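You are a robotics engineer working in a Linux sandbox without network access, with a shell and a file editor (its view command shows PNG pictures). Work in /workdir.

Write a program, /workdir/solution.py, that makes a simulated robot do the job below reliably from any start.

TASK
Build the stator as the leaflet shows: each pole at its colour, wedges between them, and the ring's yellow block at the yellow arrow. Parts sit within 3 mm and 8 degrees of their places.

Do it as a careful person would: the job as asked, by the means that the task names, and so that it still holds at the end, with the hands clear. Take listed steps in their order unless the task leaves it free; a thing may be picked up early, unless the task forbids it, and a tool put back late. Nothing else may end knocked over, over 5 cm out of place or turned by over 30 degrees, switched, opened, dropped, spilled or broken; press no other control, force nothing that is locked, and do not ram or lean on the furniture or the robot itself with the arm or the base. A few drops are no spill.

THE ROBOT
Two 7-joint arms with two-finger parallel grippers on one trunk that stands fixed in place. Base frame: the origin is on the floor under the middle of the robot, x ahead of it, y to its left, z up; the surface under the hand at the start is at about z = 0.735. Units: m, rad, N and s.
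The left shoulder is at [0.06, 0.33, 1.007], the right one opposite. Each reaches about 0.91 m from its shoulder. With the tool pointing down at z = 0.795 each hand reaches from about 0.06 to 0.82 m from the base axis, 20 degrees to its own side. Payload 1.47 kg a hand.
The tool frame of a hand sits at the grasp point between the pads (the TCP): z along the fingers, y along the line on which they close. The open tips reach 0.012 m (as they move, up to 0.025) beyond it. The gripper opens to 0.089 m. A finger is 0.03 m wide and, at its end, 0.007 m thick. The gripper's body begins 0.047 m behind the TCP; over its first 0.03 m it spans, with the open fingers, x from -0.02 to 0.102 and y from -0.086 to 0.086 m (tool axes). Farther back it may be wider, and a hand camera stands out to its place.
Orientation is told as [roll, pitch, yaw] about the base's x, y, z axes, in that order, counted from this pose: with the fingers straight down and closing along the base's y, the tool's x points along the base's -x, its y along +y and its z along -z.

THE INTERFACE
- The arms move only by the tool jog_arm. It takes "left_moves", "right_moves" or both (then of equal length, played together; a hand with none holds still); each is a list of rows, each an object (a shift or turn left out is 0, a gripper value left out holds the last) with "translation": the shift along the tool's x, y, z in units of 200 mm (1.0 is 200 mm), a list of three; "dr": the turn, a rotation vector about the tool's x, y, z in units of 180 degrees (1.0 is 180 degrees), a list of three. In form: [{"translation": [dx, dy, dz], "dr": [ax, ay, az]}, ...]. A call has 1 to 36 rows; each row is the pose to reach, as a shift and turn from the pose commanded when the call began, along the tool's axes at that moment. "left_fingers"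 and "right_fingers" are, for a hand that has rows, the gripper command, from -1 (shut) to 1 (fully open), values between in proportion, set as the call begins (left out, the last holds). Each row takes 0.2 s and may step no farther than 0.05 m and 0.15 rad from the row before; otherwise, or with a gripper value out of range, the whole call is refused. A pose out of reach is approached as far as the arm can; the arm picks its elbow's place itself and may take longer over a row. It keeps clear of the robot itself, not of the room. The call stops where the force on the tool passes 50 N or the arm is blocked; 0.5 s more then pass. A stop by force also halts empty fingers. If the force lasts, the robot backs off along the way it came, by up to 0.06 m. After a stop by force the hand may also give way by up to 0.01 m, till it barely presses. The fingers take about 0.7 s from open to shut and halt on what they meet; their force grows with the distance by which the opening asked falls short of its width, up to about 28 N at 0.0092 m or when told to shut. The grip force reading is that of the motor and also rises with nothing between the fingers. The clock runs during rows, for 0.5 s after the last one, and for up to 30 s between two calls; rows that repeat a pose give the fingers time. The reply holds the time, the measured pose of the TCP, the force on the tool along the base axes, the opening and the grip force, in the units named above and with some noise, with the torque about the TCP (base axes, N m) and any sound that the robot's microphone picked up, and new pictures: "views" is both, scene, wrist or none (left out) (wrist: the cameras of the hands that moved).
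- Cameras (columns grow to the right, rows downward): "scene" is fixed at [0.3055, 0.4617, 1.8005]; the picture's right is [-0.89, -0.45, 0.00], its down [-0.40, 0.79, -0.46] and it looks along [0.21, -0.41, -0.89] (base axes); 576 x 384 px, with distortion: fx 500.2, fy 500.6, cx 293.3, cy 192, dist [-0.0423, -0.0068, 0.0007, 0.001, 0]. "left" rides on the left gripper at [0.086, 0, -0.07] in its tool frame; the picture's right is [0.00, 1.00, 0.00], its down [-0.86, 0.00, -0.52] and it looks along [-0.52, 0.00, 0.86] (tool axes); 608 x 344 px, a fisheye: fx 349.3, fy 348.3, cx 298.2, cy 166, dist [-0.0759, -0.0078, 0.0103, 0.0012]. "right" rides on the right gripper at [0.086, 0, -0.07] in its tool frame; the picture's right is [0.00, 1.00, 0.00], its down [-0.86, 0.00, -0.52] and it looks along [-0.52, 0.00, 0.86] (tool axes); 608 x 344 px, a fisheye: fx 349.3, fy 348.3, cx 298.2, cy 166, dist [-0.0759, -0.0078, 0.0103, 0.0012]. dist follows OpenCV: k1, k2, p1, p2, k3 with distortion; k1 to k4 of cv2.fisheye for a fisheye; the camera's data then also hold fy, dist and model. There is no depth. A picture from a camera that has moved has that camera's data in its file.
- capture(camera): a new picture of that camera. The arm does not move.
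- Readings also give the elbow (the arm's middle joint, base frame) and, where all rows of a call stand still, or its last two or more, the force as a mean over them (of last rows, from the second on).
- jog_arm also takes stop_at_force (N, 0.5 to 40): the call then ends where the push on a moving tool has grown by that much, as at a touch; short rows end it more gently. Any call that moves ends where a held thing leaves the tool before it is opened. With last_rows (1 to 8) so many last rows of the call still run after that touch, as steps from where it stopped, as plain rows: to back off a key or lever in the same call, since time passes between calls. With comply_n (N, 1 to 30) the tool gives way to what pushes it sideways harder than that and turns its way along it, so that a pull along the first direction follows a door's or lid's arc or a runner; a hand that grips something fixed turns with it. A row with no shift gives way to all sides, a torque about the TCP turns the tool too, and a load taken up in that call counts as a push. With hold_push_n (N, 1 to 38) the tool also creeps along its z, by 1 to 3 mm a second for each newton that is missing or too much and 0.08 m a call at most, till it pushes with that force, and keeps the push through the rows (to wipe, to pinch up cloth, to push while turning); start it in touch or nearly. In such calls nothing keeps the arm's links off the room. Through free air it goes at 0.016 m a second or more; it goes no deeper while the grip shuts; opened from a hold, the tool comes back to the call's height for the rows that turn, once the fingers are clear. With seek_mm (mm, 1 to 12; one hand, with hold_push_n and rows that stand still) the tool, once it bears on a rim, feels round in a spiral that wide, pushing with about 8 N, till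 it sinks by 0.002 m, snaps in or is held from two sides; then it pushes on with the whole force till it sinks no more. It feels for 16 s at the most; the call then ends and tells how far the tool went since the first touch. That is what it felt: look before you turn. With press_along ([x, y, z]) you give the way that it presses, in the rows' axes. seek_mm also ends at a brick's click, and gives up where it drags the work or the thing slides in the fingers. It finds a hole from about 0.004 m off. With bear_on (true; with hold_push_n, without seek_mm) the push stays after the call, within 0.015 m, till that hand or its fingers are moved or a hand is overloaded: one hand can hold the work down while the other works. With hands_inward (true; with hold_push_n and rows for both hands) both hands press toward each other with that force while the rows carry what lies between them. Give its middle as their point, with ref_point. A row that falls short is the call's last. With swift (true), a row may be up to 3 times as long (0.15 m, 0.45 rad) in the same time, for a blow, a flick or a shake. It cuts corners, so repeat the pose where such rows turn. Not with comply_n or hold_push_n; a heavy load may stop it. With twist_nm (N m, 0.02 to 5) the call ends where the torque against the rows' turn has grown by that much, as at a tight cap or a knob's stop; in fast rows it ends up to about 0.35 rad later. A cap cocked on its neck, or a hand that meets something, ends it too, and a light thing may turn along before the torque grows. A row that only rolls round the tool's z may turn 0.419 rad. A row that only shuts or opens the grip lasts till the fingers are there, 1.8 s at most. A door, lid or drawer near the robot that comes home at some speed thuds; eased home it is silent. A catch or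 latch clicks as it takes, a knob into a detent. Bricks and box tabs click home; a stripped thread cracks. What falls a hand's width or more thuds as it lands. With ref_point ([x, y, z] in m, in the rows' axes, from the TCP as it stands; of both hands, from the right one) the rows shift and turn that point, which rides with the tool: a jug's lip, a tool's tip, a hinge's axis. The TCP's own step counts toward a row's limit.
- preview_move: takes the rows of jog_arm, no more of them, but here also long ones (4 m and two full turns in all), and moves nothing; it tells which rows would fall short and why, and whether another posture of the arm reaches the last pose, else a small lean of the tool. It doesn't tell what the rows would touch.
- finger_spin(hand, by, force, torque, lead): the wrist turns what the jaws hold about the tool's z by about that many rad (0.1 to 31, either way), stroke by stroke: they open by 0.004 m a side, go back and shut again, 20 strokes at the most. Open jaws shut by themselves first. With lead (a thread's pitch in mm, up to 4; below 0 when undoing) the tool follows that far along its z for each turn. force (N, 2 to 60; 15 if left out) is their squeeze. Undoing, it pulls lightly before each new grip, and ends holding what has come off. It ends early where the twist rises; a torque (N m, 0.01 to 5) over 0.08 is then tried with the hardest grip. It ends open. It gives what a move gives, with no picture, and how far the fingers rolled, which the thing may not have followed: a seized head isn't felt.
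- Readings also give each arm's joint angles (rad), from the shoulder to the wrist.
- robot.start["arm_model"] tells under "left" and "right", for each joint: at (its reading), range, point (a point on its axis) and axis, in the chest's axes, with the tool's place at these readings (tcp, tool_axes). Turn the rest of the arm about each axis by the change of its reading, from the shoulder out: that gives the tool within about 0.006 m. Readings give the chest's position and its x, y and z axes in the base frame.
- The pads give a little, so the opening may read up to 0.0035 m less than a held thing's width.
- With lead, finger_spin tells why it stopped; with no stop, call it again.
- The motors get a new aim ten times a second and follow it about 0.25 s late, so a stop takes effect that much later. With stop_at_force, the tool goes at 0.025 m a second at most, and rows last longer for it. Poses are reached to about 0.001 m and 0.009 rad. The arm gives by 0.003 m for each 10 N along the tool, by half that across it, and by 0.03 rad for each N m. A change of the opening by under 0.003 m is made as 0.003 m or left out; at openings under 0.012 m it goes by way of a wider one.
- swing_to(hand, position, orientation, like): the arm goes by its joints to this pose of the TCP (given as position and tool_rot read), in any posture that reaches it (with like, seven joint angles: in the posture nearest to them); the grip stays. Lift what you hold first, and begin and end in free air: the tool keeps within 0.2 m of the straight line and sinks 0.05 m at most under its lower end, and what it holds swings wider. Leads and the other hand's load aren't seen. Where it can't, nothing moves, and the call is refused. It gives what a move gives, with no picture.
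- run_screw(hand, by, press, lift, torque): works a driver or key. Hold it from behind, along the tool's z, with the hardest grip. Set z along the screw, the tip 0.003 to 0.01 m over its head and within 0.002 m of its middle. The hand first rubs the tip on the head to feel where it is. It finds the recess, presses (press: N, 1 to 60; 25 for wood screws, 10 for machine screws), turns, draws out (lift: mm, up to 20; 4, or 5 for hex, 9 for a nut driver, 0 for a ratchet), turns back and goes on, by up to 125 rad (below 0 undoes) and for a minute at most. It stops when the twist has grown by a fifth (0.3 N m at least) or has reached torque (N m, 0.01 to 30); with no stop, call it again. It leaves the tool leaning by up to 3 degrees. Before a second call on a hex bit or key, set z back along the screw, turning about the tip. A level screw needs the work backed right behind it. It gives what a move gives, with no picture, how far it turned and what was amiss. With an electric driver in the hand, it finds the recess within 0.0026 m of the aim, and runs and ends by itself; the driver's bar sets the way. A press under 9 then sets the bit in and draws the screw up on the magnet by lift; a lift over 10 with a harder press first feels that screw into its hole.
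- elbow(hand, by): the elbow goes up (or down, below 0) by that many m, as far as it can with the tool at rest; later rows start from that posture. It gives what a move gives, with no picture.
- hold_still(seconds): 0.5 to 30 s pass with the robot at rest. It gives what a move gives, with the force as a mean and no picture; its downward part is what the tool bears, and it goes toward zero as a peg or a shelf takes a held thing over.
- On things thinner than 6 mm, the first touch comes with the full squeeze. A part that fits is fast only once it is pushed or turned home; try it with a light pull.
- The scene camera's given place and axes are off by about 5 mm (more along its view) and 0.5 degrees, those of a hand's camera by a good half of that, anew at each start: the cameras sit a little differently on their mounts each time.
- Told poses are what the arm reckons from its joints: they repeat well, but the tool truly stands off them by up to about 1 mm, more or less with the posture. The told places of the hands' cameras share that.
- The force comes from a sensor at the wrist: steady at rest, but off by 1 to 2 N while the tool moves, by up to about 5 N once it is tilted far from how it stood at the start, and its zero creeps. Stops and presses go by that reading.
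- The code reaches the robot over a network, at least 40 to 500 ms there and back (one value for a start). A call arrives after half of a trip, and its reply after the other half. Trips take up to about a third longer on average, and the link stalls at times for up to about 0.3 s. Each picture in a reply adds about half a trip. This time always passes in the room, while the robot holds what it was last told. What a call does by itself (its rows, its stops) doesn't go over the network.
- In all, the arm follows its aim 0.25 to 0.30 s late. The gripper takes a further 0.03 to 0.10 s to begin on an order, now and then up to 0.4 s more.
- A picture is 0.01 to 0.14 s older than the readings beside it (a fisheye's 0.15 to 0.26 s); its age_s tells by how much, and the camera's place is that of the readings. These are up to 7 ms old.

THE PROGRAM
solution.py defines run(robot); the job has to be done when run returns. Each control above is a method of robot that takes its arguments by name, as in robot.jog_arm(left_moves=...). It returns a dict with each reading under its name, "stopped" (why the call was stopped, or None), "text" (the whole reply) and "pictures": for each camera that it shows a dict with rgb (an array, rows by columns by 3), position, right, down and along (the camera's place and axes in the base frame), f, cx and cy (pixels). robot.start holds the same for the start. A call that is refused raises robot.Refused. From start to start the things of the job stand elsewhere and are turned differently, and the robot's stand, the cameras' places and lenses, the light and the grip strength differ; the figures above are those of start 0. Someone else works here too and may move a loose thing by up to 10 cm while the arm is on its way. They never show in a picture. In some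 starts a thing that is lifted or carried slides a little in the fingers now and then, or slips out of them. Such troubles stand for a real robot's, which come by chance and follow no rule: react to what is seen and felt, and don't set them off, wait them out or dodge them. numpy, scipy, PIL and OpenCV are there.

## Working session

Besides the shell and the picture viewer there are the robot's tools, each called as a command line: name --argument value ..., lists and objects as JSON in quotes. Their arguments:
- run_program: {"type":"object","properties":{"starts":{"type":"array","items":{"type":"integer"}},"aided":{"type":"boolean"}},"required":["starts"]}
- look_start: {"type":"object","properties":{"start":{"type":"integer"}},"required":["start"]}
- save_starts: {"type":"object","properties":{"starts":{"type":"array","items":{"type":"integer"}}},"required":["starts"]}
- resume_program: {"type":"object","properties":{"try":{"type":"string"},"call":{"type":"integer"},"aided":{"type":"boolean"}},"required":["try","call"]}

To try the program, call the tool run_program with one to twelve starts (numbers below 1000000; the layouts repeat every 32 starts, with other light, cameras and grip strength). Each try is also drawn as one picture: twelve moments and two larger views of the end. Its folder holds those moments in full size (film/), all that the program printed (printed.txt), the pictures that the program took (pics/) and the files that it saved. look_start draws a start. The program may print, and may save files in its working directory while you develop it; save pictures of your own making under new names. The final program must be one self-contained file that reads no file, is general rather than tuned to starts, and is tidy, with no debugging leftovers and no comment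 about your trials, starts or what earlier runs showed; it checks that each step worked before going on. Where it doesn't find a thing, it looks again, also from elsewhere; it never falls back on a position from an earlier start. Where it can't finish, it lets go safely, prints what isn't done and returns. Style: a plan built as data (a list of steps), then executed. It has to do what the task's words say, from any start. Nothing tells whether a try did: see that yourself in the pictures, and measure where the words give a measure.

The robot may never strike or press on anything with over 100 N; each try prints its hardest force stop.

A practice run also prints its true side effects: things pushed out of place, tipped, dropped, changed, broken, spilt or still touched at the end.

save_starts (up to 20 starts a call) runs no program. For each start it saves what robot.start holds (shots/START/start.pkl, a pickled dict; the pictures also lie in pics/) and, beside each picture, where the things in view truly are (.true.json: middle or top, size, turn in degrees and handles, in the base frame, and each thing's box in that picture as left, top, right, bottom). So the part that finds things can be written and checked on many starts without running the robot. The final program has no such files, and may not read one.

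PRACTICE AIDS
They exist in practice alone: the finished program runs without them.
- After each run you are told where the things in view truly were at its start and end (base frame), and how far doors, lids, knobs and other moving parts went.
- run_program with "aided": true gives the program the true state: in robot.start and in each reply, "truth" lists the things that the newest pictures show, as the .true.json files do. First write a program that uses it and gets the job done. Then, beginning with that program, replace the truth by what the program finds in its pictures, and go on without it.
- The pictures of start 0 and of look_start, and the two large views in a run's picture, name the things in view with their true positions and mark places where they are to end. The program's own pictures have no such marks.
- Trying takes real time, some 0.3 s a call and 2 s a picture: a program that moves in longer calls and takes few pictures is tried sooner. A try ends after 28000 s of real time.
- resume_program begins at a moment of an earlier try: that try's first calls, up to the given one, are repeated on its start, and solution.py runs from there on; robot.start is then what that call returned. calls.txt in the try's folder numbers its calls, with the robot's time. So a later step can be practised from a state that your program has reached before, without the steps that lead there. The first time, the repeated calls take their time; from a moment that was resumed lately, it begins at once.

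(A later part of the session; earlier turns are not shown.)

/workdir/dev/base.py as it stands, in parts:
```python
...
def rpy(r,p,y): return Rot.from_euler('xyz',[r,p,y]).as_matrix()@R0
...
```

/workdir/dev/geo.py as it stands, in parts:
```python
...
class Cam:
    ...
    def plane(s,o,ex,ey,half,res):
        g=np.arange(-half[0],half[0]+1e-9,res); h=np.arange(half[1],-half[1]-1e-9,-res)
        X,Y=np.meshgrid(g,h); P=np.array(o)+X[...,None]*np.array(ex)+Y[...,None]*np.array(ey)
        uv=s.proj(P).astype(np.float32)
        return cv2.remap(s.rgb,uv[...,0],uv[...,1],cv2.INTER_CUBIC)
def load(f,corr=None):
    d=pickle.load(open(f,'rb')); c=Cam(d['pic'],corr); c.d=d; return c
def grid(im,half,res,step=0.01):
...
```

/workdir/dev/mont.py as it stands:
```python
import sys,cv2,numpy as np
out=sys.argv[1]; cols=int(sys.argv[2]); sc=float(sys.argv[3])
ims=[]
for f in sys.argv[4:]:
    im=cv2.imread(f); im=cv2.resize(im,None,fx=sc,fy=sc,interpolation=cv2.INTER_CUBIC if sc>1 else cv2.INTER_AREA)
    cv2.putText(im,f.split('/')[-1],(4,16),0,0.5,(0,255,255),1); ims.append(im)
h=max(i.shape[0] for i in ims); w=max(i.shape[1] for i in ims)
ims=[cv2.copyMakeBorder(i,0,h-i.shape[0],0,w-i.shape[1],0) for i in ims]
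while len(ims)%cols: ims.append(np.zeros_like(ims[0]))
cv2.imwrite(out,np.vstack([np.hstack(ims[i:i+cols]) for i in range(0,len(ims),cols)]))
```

run_program --starts '[0]' --aided true

```text
start 0: the program ran to its end; ended at 83 s after 64 calls; force stops 0; side effects: none; picture: runs/006_start0/film.png
truly, at the start (base frame, m): red wound pole middle [0.518, 0.215, 0.784], turned -90.0 degrees; green slot wedge middle [0.487, -0.1, 0.78], turned -90.0 degrees; white wound pole middle [0.607, 0.292, 0.784], turned 0.0 degrees; green slot wedge middle [0.487, -0.162, 0.78], turned -90.0 degrees; blue wound pole middle [0.515, 0.29, 0.784], turned 90.0 degrees; green slot wedge middle [0.487, -0.224, 0.78], turned -90.0 degrees; red wound pole middle [0.698, 0.215, 0.784], turned -90.0 degrees; green slot wedge middle [0.552, -0.1, 0.78], turned -90.0 degrees; white wound pole middle [0.698, 0.307, 0.784], turned -157.0 degrees; green slot wedge middle [0.552, -0.162, 0.78], turned -90.0 degrees; blue wound pole middle [0.622, 0.22, 0.784], turned 143.0 degrees; green slot wedge middle [0.552, -0.224, 0.78], turned -90.0 degrees; connection ring middle [0.672, -0.165, 0.767], turned -90.0 degrees; stator yoke middle [0.602, 0.05, 0.775], turned -90.0 degrees; stator kit board middle [0.602, 0.05, 0.757], turned -90.0 degrees
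truly, at the end (base frame, m): red wound pole middle [0.518, 0.215, 0.784], turned -90.0 degrees; green slot wedge middle [0.487, -0.1, 0.78], turned -90.0 degrees; white wound pole middle [0.607, 0.292, 0.784], turned 0.0 degrees; green slot wedge middle [0.487, -0.162, 0.78], turned -90.0 degrees; blue wound pole middle [0.515, 0.29, 0.784], turned 90.0 degrees; green slot wedge middle [0.487, -0.224, 0.78], turned -90.0 degrees; red wound pole middle [0.698, 0.215, 0.784], turned -90.0 degrees; green slot wedge middle [0.552, -0.1, 0.78], turned -90.0 degrees; white wound pole middle [0.698, 0.307, 0.784], turned -157.0 degrees; green slot wedge middle [0.552, -0.162, 0.78], turned -90.0 degrees; blue wound pole middle [0.622, 0.22, 0.784], turned 143.0 degrees; green slot wedge middle [0.552, -0.224, 0.78], turned -90.0 degrees; connection ring middle [0.672, -0.165, 0.767], turned -90.0 degrees; stator yoke middle [0.602, 0.05, 0.775], turned -90.0 degrees; stator kit board middle [0.602, 0.05, 0.757], turned -90.0 degrees; stator leaflet middle [0.902, 0.09, 0.868], turned -90.0 degrees
left_joint angles: [0.129, 0.01, 0.119, 2.084, 0.002, 1.045, 0.25]
left_elbow: [0.1139, 0.317, 1.299]
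right_position: [0.3998, -0.4499, 1.0497]
right_tool_rot: [-0.002, 0.002, -3.136]
right_contact_force: [0.4, -0.2, 0.3]
right_mean force: [0.45, -0.09, 0.24]
right_ft_torque: [0.03, 0.07, 0.0]
right_opening: 0.0888
right_gripper_force: 0.1
right_joint angles: [-0.339, -0.405, -0.002, 2.199, 0.0, 1.346, -0.344]
right_elbow: [-0.0032, -0.308, 1.2969]
chest position: [-0.0001, 0.0, 1.007]
chest axes: [[1.0, 0.0, 0.0], [0.0, 1.0, 0.0], [0.0, 0.0, 1.0]]
swing [ 0.42  -0.036  1.037] [ 0.32 -0.27 -0.    2.39  1.22  1.04  1.2 ] 0.0 [0.309, -0.265, 0.014, 2.395, 1.227, 1.047, 1.196] 60.4 None [-0.0001  0.     -0.0006]
swing [ 0.42  -0.043  1.006] [ 0.18 -0.11 -0.    2.49  1.56  1.31  0.77] 0.0 [0.29, -0.108, -0.108, 2.496, 1.56, 1.297, 0.771] 63.4 None [-0.0003  0.0003 -0.    ]
swing [ 0.375 -0.029  1.022] [ 0.74 -0.56 -0.    2.72  2.16  0.35  0.84] 0.0 [0.714, -0.564, 0.024, 2.721, 2.166, 0.358, 0.84] 67.1 None [-0.0002 -0.0001 -0.0001]
swing [ 0.469 -0.035  1.029] [ 0.19  0.27 -0.    1.81  1.01  1.61  0.97] 0.0 [0.197, 0.267, -0.009, 1.813, 1.014, 1.611, 0.972] 71.2 None [ 0.0004 -0.0005 -0.0005]
swing [ 0.4  -0.45  1.05] [-0.34 -0.4   0.    2.2   0.    1.35 -0.34] 0.0 [-0.332, -0.407, -0.005, 2.201, -0.003, 1.342, -0.337] 75.2 None [ 0.0001 -0.0002  0.0001]
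stopped stopped in row 1 (left hand): the force on the tool changed by as much as was asked; the commanded pose now lies on the row's line, as far along as the tool got
clock: 79.9
left_position: [0.5128, 0.2155, 0.8276]
left_tool_rot: [0.001, -0.002, -3.142]
left_contact_force: [0.0, -0.1, -1.5]
left_ft_torque: [0.01, -0.01, 0.01]
left_opening: 0.0181
left_gripper_force: 28.0
left_joint angles: [0.134, 0.201, 0.113, 2.232, -0.031, 0.71, 0.271]
left_elbow: [0.1679, 0.309, 1.2839]
right_position: [0.4001, -0.4502, 1.0501]
right_tool_rot: [0.003, 0.001, 3.142]
right_contact_force: [0.3, 0.1, -0.3]
right_ft_torque: [-0.01, 0.05, 0.0]
right_opening: 0.0888
right_gripper_force: 0.0
right_joint angles: [-0.332, -0.405, -0.005, 2.199, -0.003, 1.344, -0.335]
right_elbow: [-0.004, -0.308, 1.2972]
left joints allow a turn about the tool's z of: [4.014, -2.793]
chest position: [-0.0001, 0.0, 1.007]
chest axes: [[1.0, 0.0, 0.0], [0.0, 1.0, 0.0], [0.0, 0.0, 1.0]]
stopped in row 1 (left hand): the force on the tool changed by as much as was asked; the commanded pose now lies on the row's line, as far along as the tool got
```

```bash
cd /workdir; f=runs/006_start0; grep -v -E "^(right_|chest|left_joint|left_elbow|swing)" $f/printed.txt | cut -c1-200 | head -75; python3 dev/mont.py view/a.png 3 1.05 $f/Lfing{88,40,20,00}.png $f/L{pre,at,shut,up}.png $f/Rheld?.png
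```

```text
0.0888 0.0888 0.0 8.5
0.06 0.0601 0.1 12.1
0.04 0.0399 0.0 15.5
0.03 0.03 0.0 19.0
0.02 0.0199 0.0 22.4
0.0 0.0 22.6 25.8
(0.0005, 0, 0) [0.1 0.4 0.1] [0.002, -0.002, -3.139] [0.0, 0.1, 0.2]
(0.001, 0, 0) [0.  0.3 0. ] [0.002, -0.002, -3.139] [0.1, -0.1, 0.2]
(0.0005, 0, 0) [0.  0.3 0. ] [0.002, -0.002, -3.139] [0.0, 0.0, 0.2]
(0, 0, 0) [0.  0.3 0. ] [0.002, -0.002, -3.139] [0.1, -0.1, 0.2]
(0, 0.0005, 0) [0.  0.3 0. ] [0.002, -0.002, -3.139] [0.0, -0.1, 0.1]
(0, 0.001, 0) [-0.5  1.3  0. ] [0.002, -0.002, -3.139] [0.0, 0.0, 0.4]
(0, 0, 0) [0.1 0.  0.2] [0.002, -0.002, -3.139] [0.0, -0.1, 0.2]
(0, 0, -0.01) [ -0.4   0.1 -10.1] [0.002, -0.002, -3.139] [-0.1, -0.1, 0.2]
(0, 0, -0.05) [  0.2   0.2 -49.6] [0.002, -0.002, -3.139] [-0.1, 0.1, -0.1]
(0, 0, 0) [-0.8  0.4  0.1] [0.002, 0.0, -3.139] [-0.1, -0.1, 0.0]
clock: 44.0
left_position: [0.5132, 0.2156, 0.8272]
left_tool_rot: [0.002, -0.002, -3.139]
left_contact_force: [-0.2, -0.1, 0.4]
left_ft_torque: [0.01, -0.02, 0.01]
left_opening: 0.0399
left_gripper_force: 0.1
left joints allow a turn about the tool's z of: [4.014, -2.793]
clock: 47.5
left_position: [0.5133, 0.2154, 0.8275]
left_tool_rot: [0.004, 0.0, -3.139]
left_contact_force: [-0.1, -0.1, 0.4]
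left_mean force: [-0.1, -0.05, 0.38]
left_ft_torque: [-0.02, -0.01, 0.01]
left_opening: 0.0181
left_gripper_force: 27.6
left joints allow a turn about the tool's z of: [4.014, -2.793]
clock: 50.5
left_position: [0.5121, 0.2153, 0.9475]
left_tool_rot: [0.002, -0.002, -3.139]
left_contact_force: [0.0, 0.3, -1.7]
left_ft_torque: [-0.04, 0.02, 0.0]
left_opening: 0.0181
left_gripper_force: 27.3
left joints allow a turn about the tool's z of: [3.316, -2.793]
clock: 53.9
left_position: [0.5126, 0.215, 0.9481]
left_tool_rot: [0.002, 0.0, -3.139]
left_contact_force: [0.0, 0.1, -1.5]
left_mean force: [-0.06, 0.0, -1.56]
left_ft_torque: [0.0, 0.0, 0.0]
left_opening: 0.0181
left_gripper_force: 27.5
stopped stopped in row 1 (left hand): the force on the tool changed by as much as was asked; the commanded pose now lies on the row's line, as far along as the tool got
clock: 79.9
left_position: [0.5128, 0.2155, 0.8276]
left_tool_rot: [0.001, -0.002, -3.142]
left_contact_force: [0.0, -0.1, -1.5]
left_ft_torque: [0.01, -0.01, 0.01]
left_opening: 0.0181
left_gripper_force: 28.0
left joints allow a turn about the tool's z of: [4.014, -2.793]
stopped in row 1 (left hand): the force on the tool changed by as much as was asked; the commanded pose now lies on the row's line, as far along as the tool got
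```

View /workdir/view/a.png

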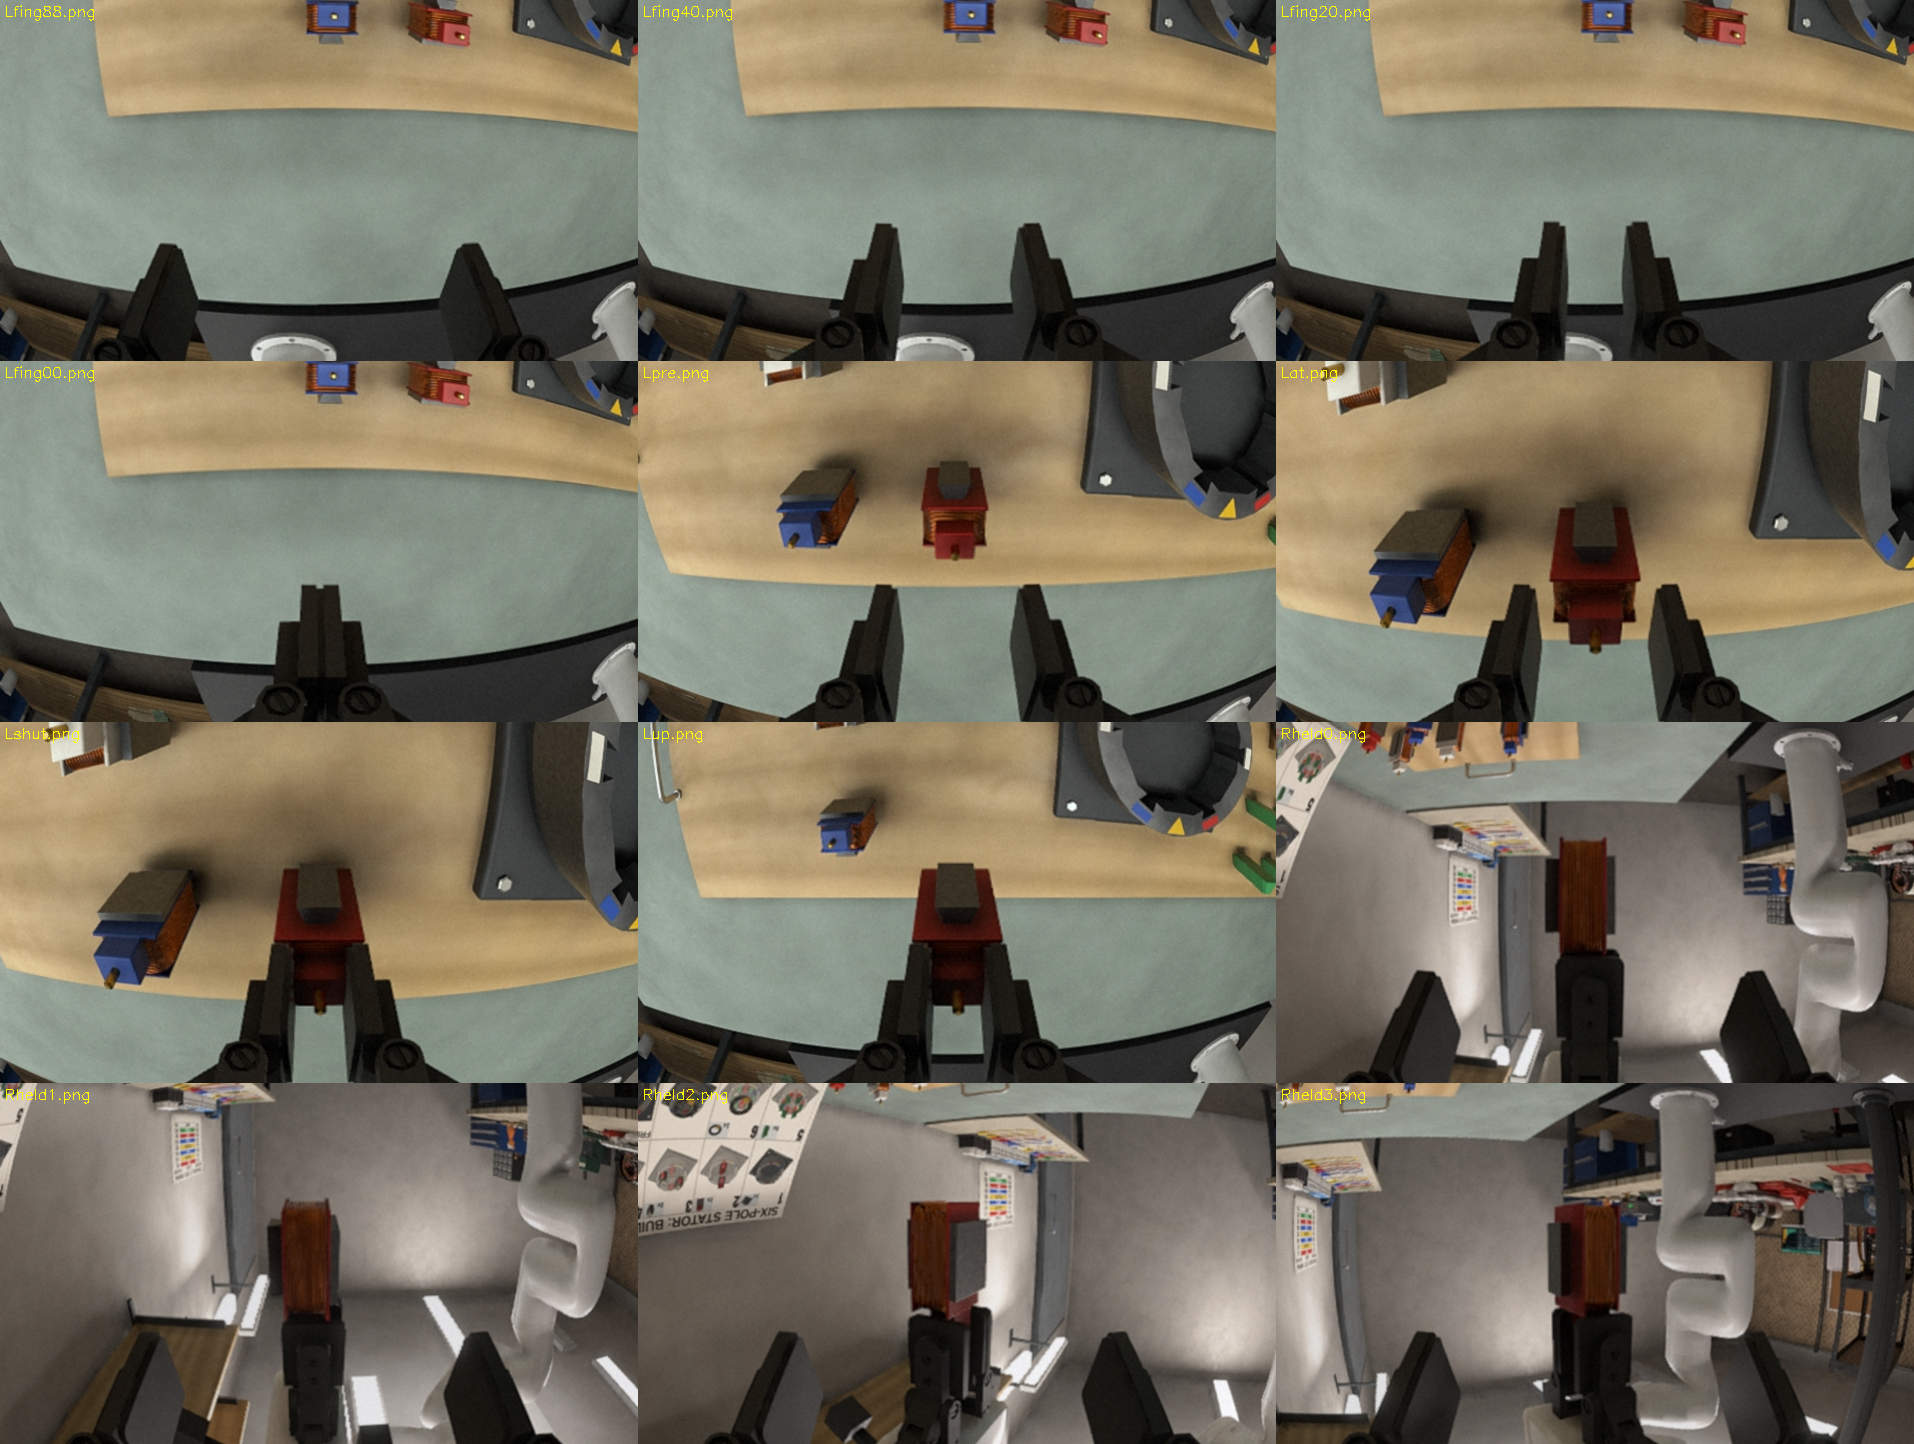

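```bash
cd /workdir; cat > dev/r4.py <<'E'
import sys; sys.path.insert(0,'/workdir/dev')
from geo import *
from base import rpy
co=pickle.load(open('/workdir/dev/corr0.pkl','rb'))
res=0.00014
def g(c,o,ex,ey,half,st=0.005,gm=0.5):
    im=c.plane(o,ex,ey,half,res); im=(255*(im/255)**gm).astype(np.uint8); return grid(im,half,res,st)
out=[]
c=load('/workdir/runs/006_start0/Lfing88.pkl',co['L'][:6]); r=c.d['rep']; p=np.array(r['left_position']); R=rpy(*r['left_tool_rot'])
print((c.p0-p)@R, R.T@c.R0)
out.append(g(c,p+R@[0,0.0444,0],R[:,0],R[:,2],(0.03,0.05),gm=0.4))
c=load('/workdir/runs/006_start0/Lfing20.pkl',co['L'][:6]); r=c.d['rep']; p=np.array(r['left_position']); R=rpy(*r['left_tool_rot'])
out.append(g(c,p+R@[0.015,0,0],R[:,1],R[:,2],(0.05,0.05),gm=0.4))
c=load('/workdir/runs/006_start0/Rheld0.pkl',co['R'][:6]); r=c.d['rep']; p=np.array(r['left_position']); R=rpy(*r['left_tool_rot'])
s=np.sign((c.p-p)@R[:,1])
out.append(g(c,p+R@[0,s*0.015,0.035],R[:,0],R[:,2],(0.03,0.05)))
cv2.imwrite('/workdir/view/a.png',np.hstack(out)[:,:,::-1])
E
python3 dev/r4.py
```

```text
Traceback (most recent call last):
  File "/workdir/dev/r4.py", line 9, in <module>
    c=load('/workdir/runs/006_start0/Lfing88.pkl',co['L'][:6]); r=c.d['rep']; p=np.array(r['left_position']); R=rpy(*r['left_tool_rot'])
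                                                                                         ~^^^^^^^^^^^^^^^^^
KeyError: 'left_position'
```

View /workdir/view/a.png

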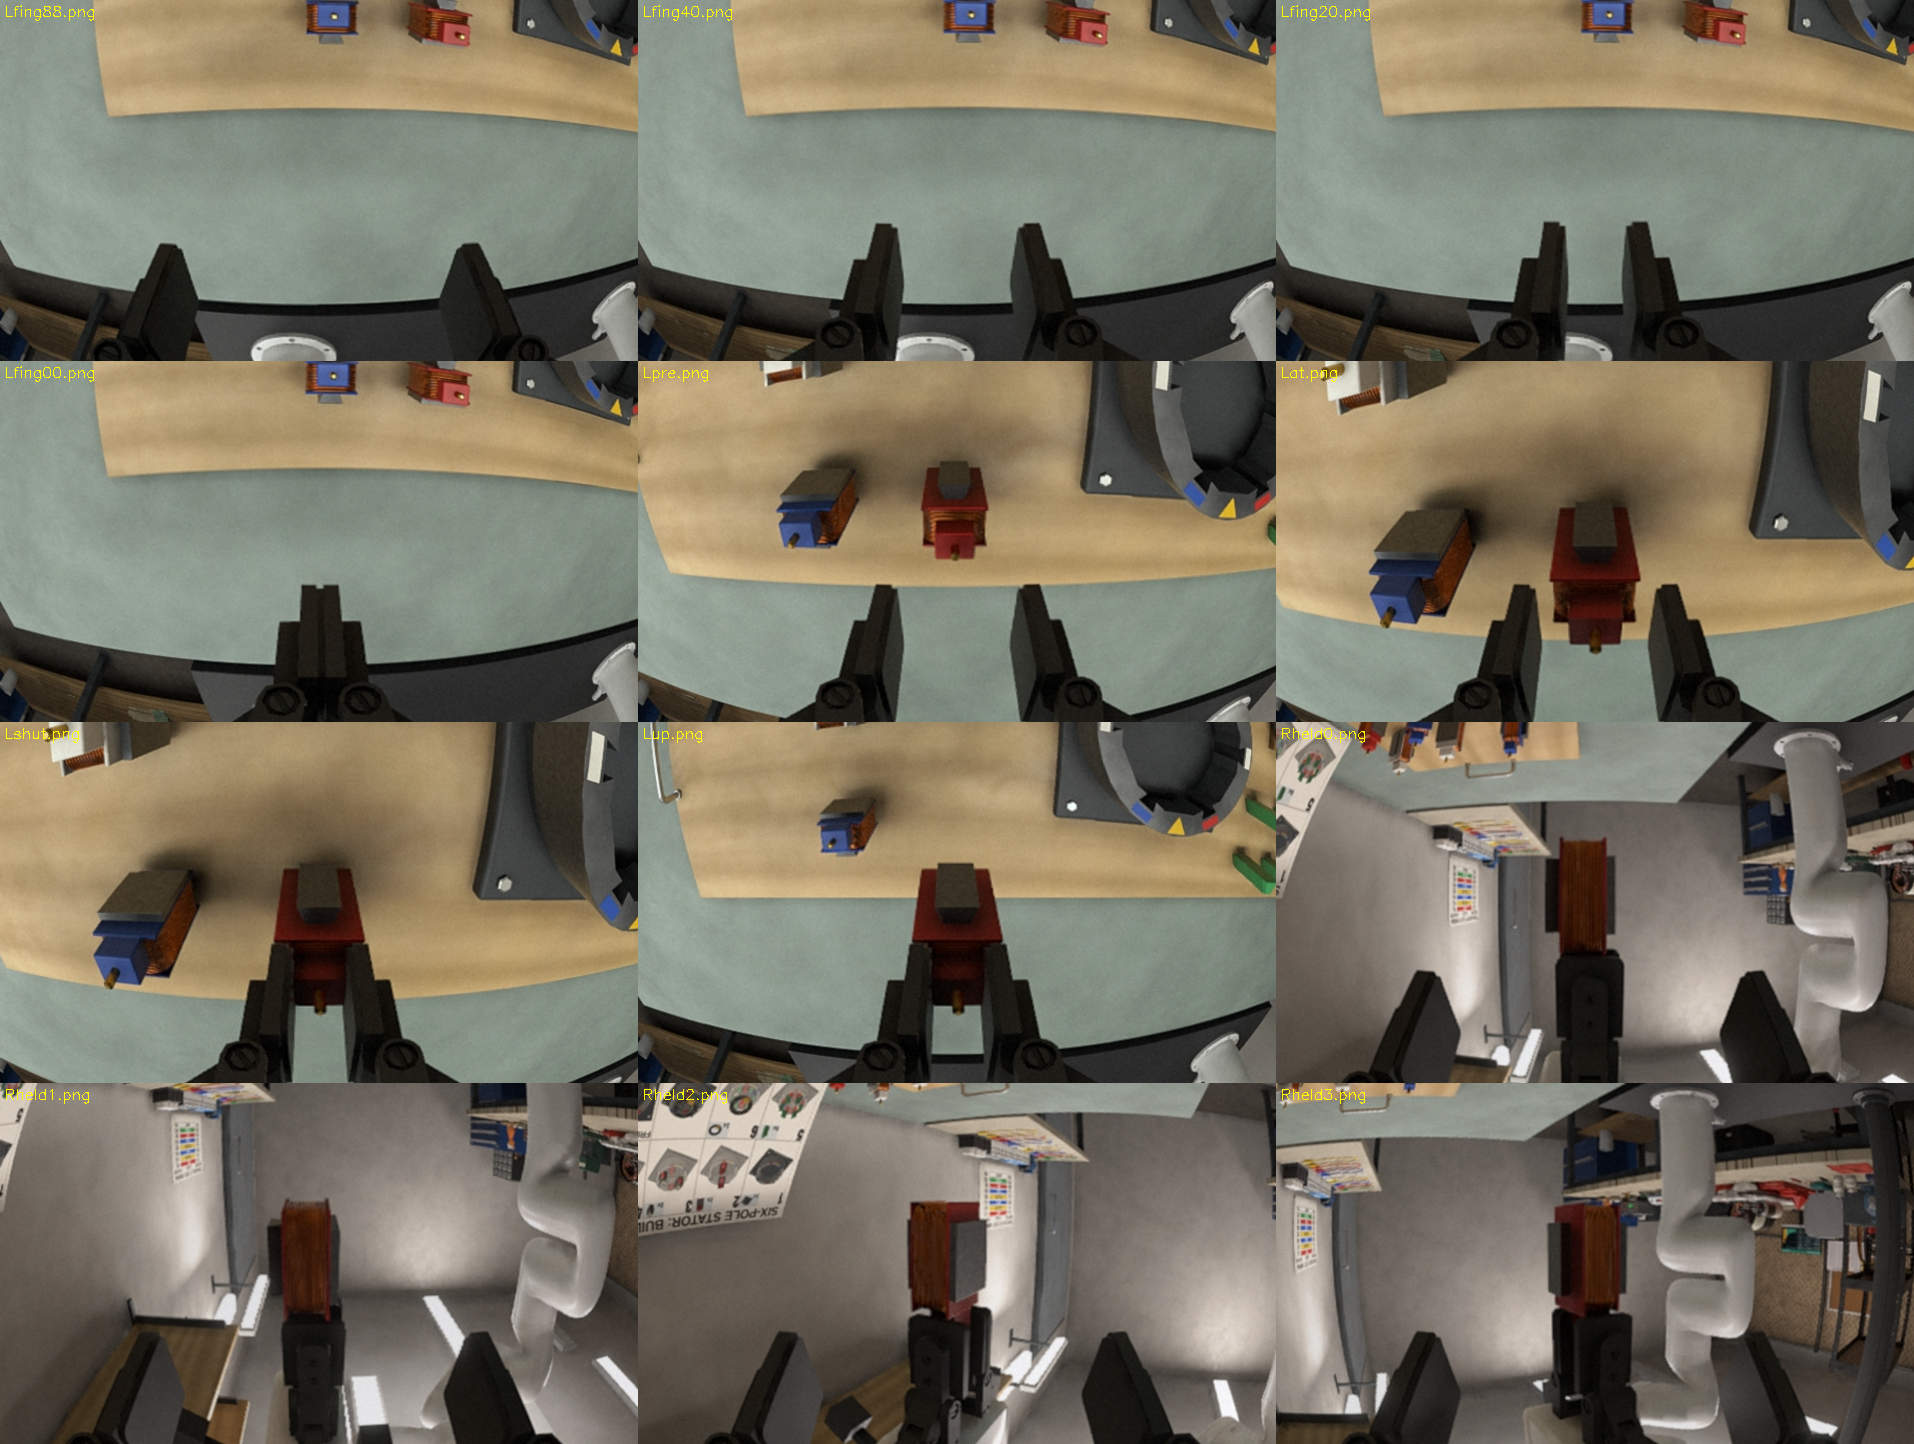

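```bash
cd /workdir; python3 -c "
import pickle
d=pickle.load(open('runs/006_start0/Lfing88.pkl','rb')); print({k:str(v)[:200] for k,v in d['rep'].items()}); print(list(d['last']))"; sed -i "s/c.d\['rep'\]/c.d['last']/g" dev/r4.py; python3 dev/r4.py
```

```text
{'stopped': 'None', 'text': 'taken', 'taken': '', 'truth': "[{'name': 'red wound pole', 'centre': [0.518, 0.215, 0.784], 'size': [0.033, 0.033, 0.075], 'yaw': -90.0, 'tilt': 0, 'foot_top_z': [0.747, 0.822]}, {'name': 'green slot wedge', 'centre': [0.487, -0.1,"}
['stopped', 'text', 'clock', 'left_position', 'left_tool_rot', 'left_contact_force', 'left_mean force', 'left_ft_torque', 'left_opening', 'left_gripper_force', 'left_joint angles', 'left_elbow', 'right_position', 'right_tool_rot', 'right_contact_force', 'right_mean force', 'right_ft_torque', 'right_opening', 'right_gripper_force', 'right_joint angles', 'right_elbow', "left joints allow a turn about the tool's z of", 'chest position', 'chest axes', 'truth']
[ 0.08526062  0.00056015 -0.06936968] [[-8.17496533e-04 -8.56789341e-01 -5.15665936e-01]
 [ 9.99999516e-01 -9.82553627e-04  4.72114496e-05]
 [-5.47119702e-04 -5.15665648e-01  8.56789729e-01]]
```

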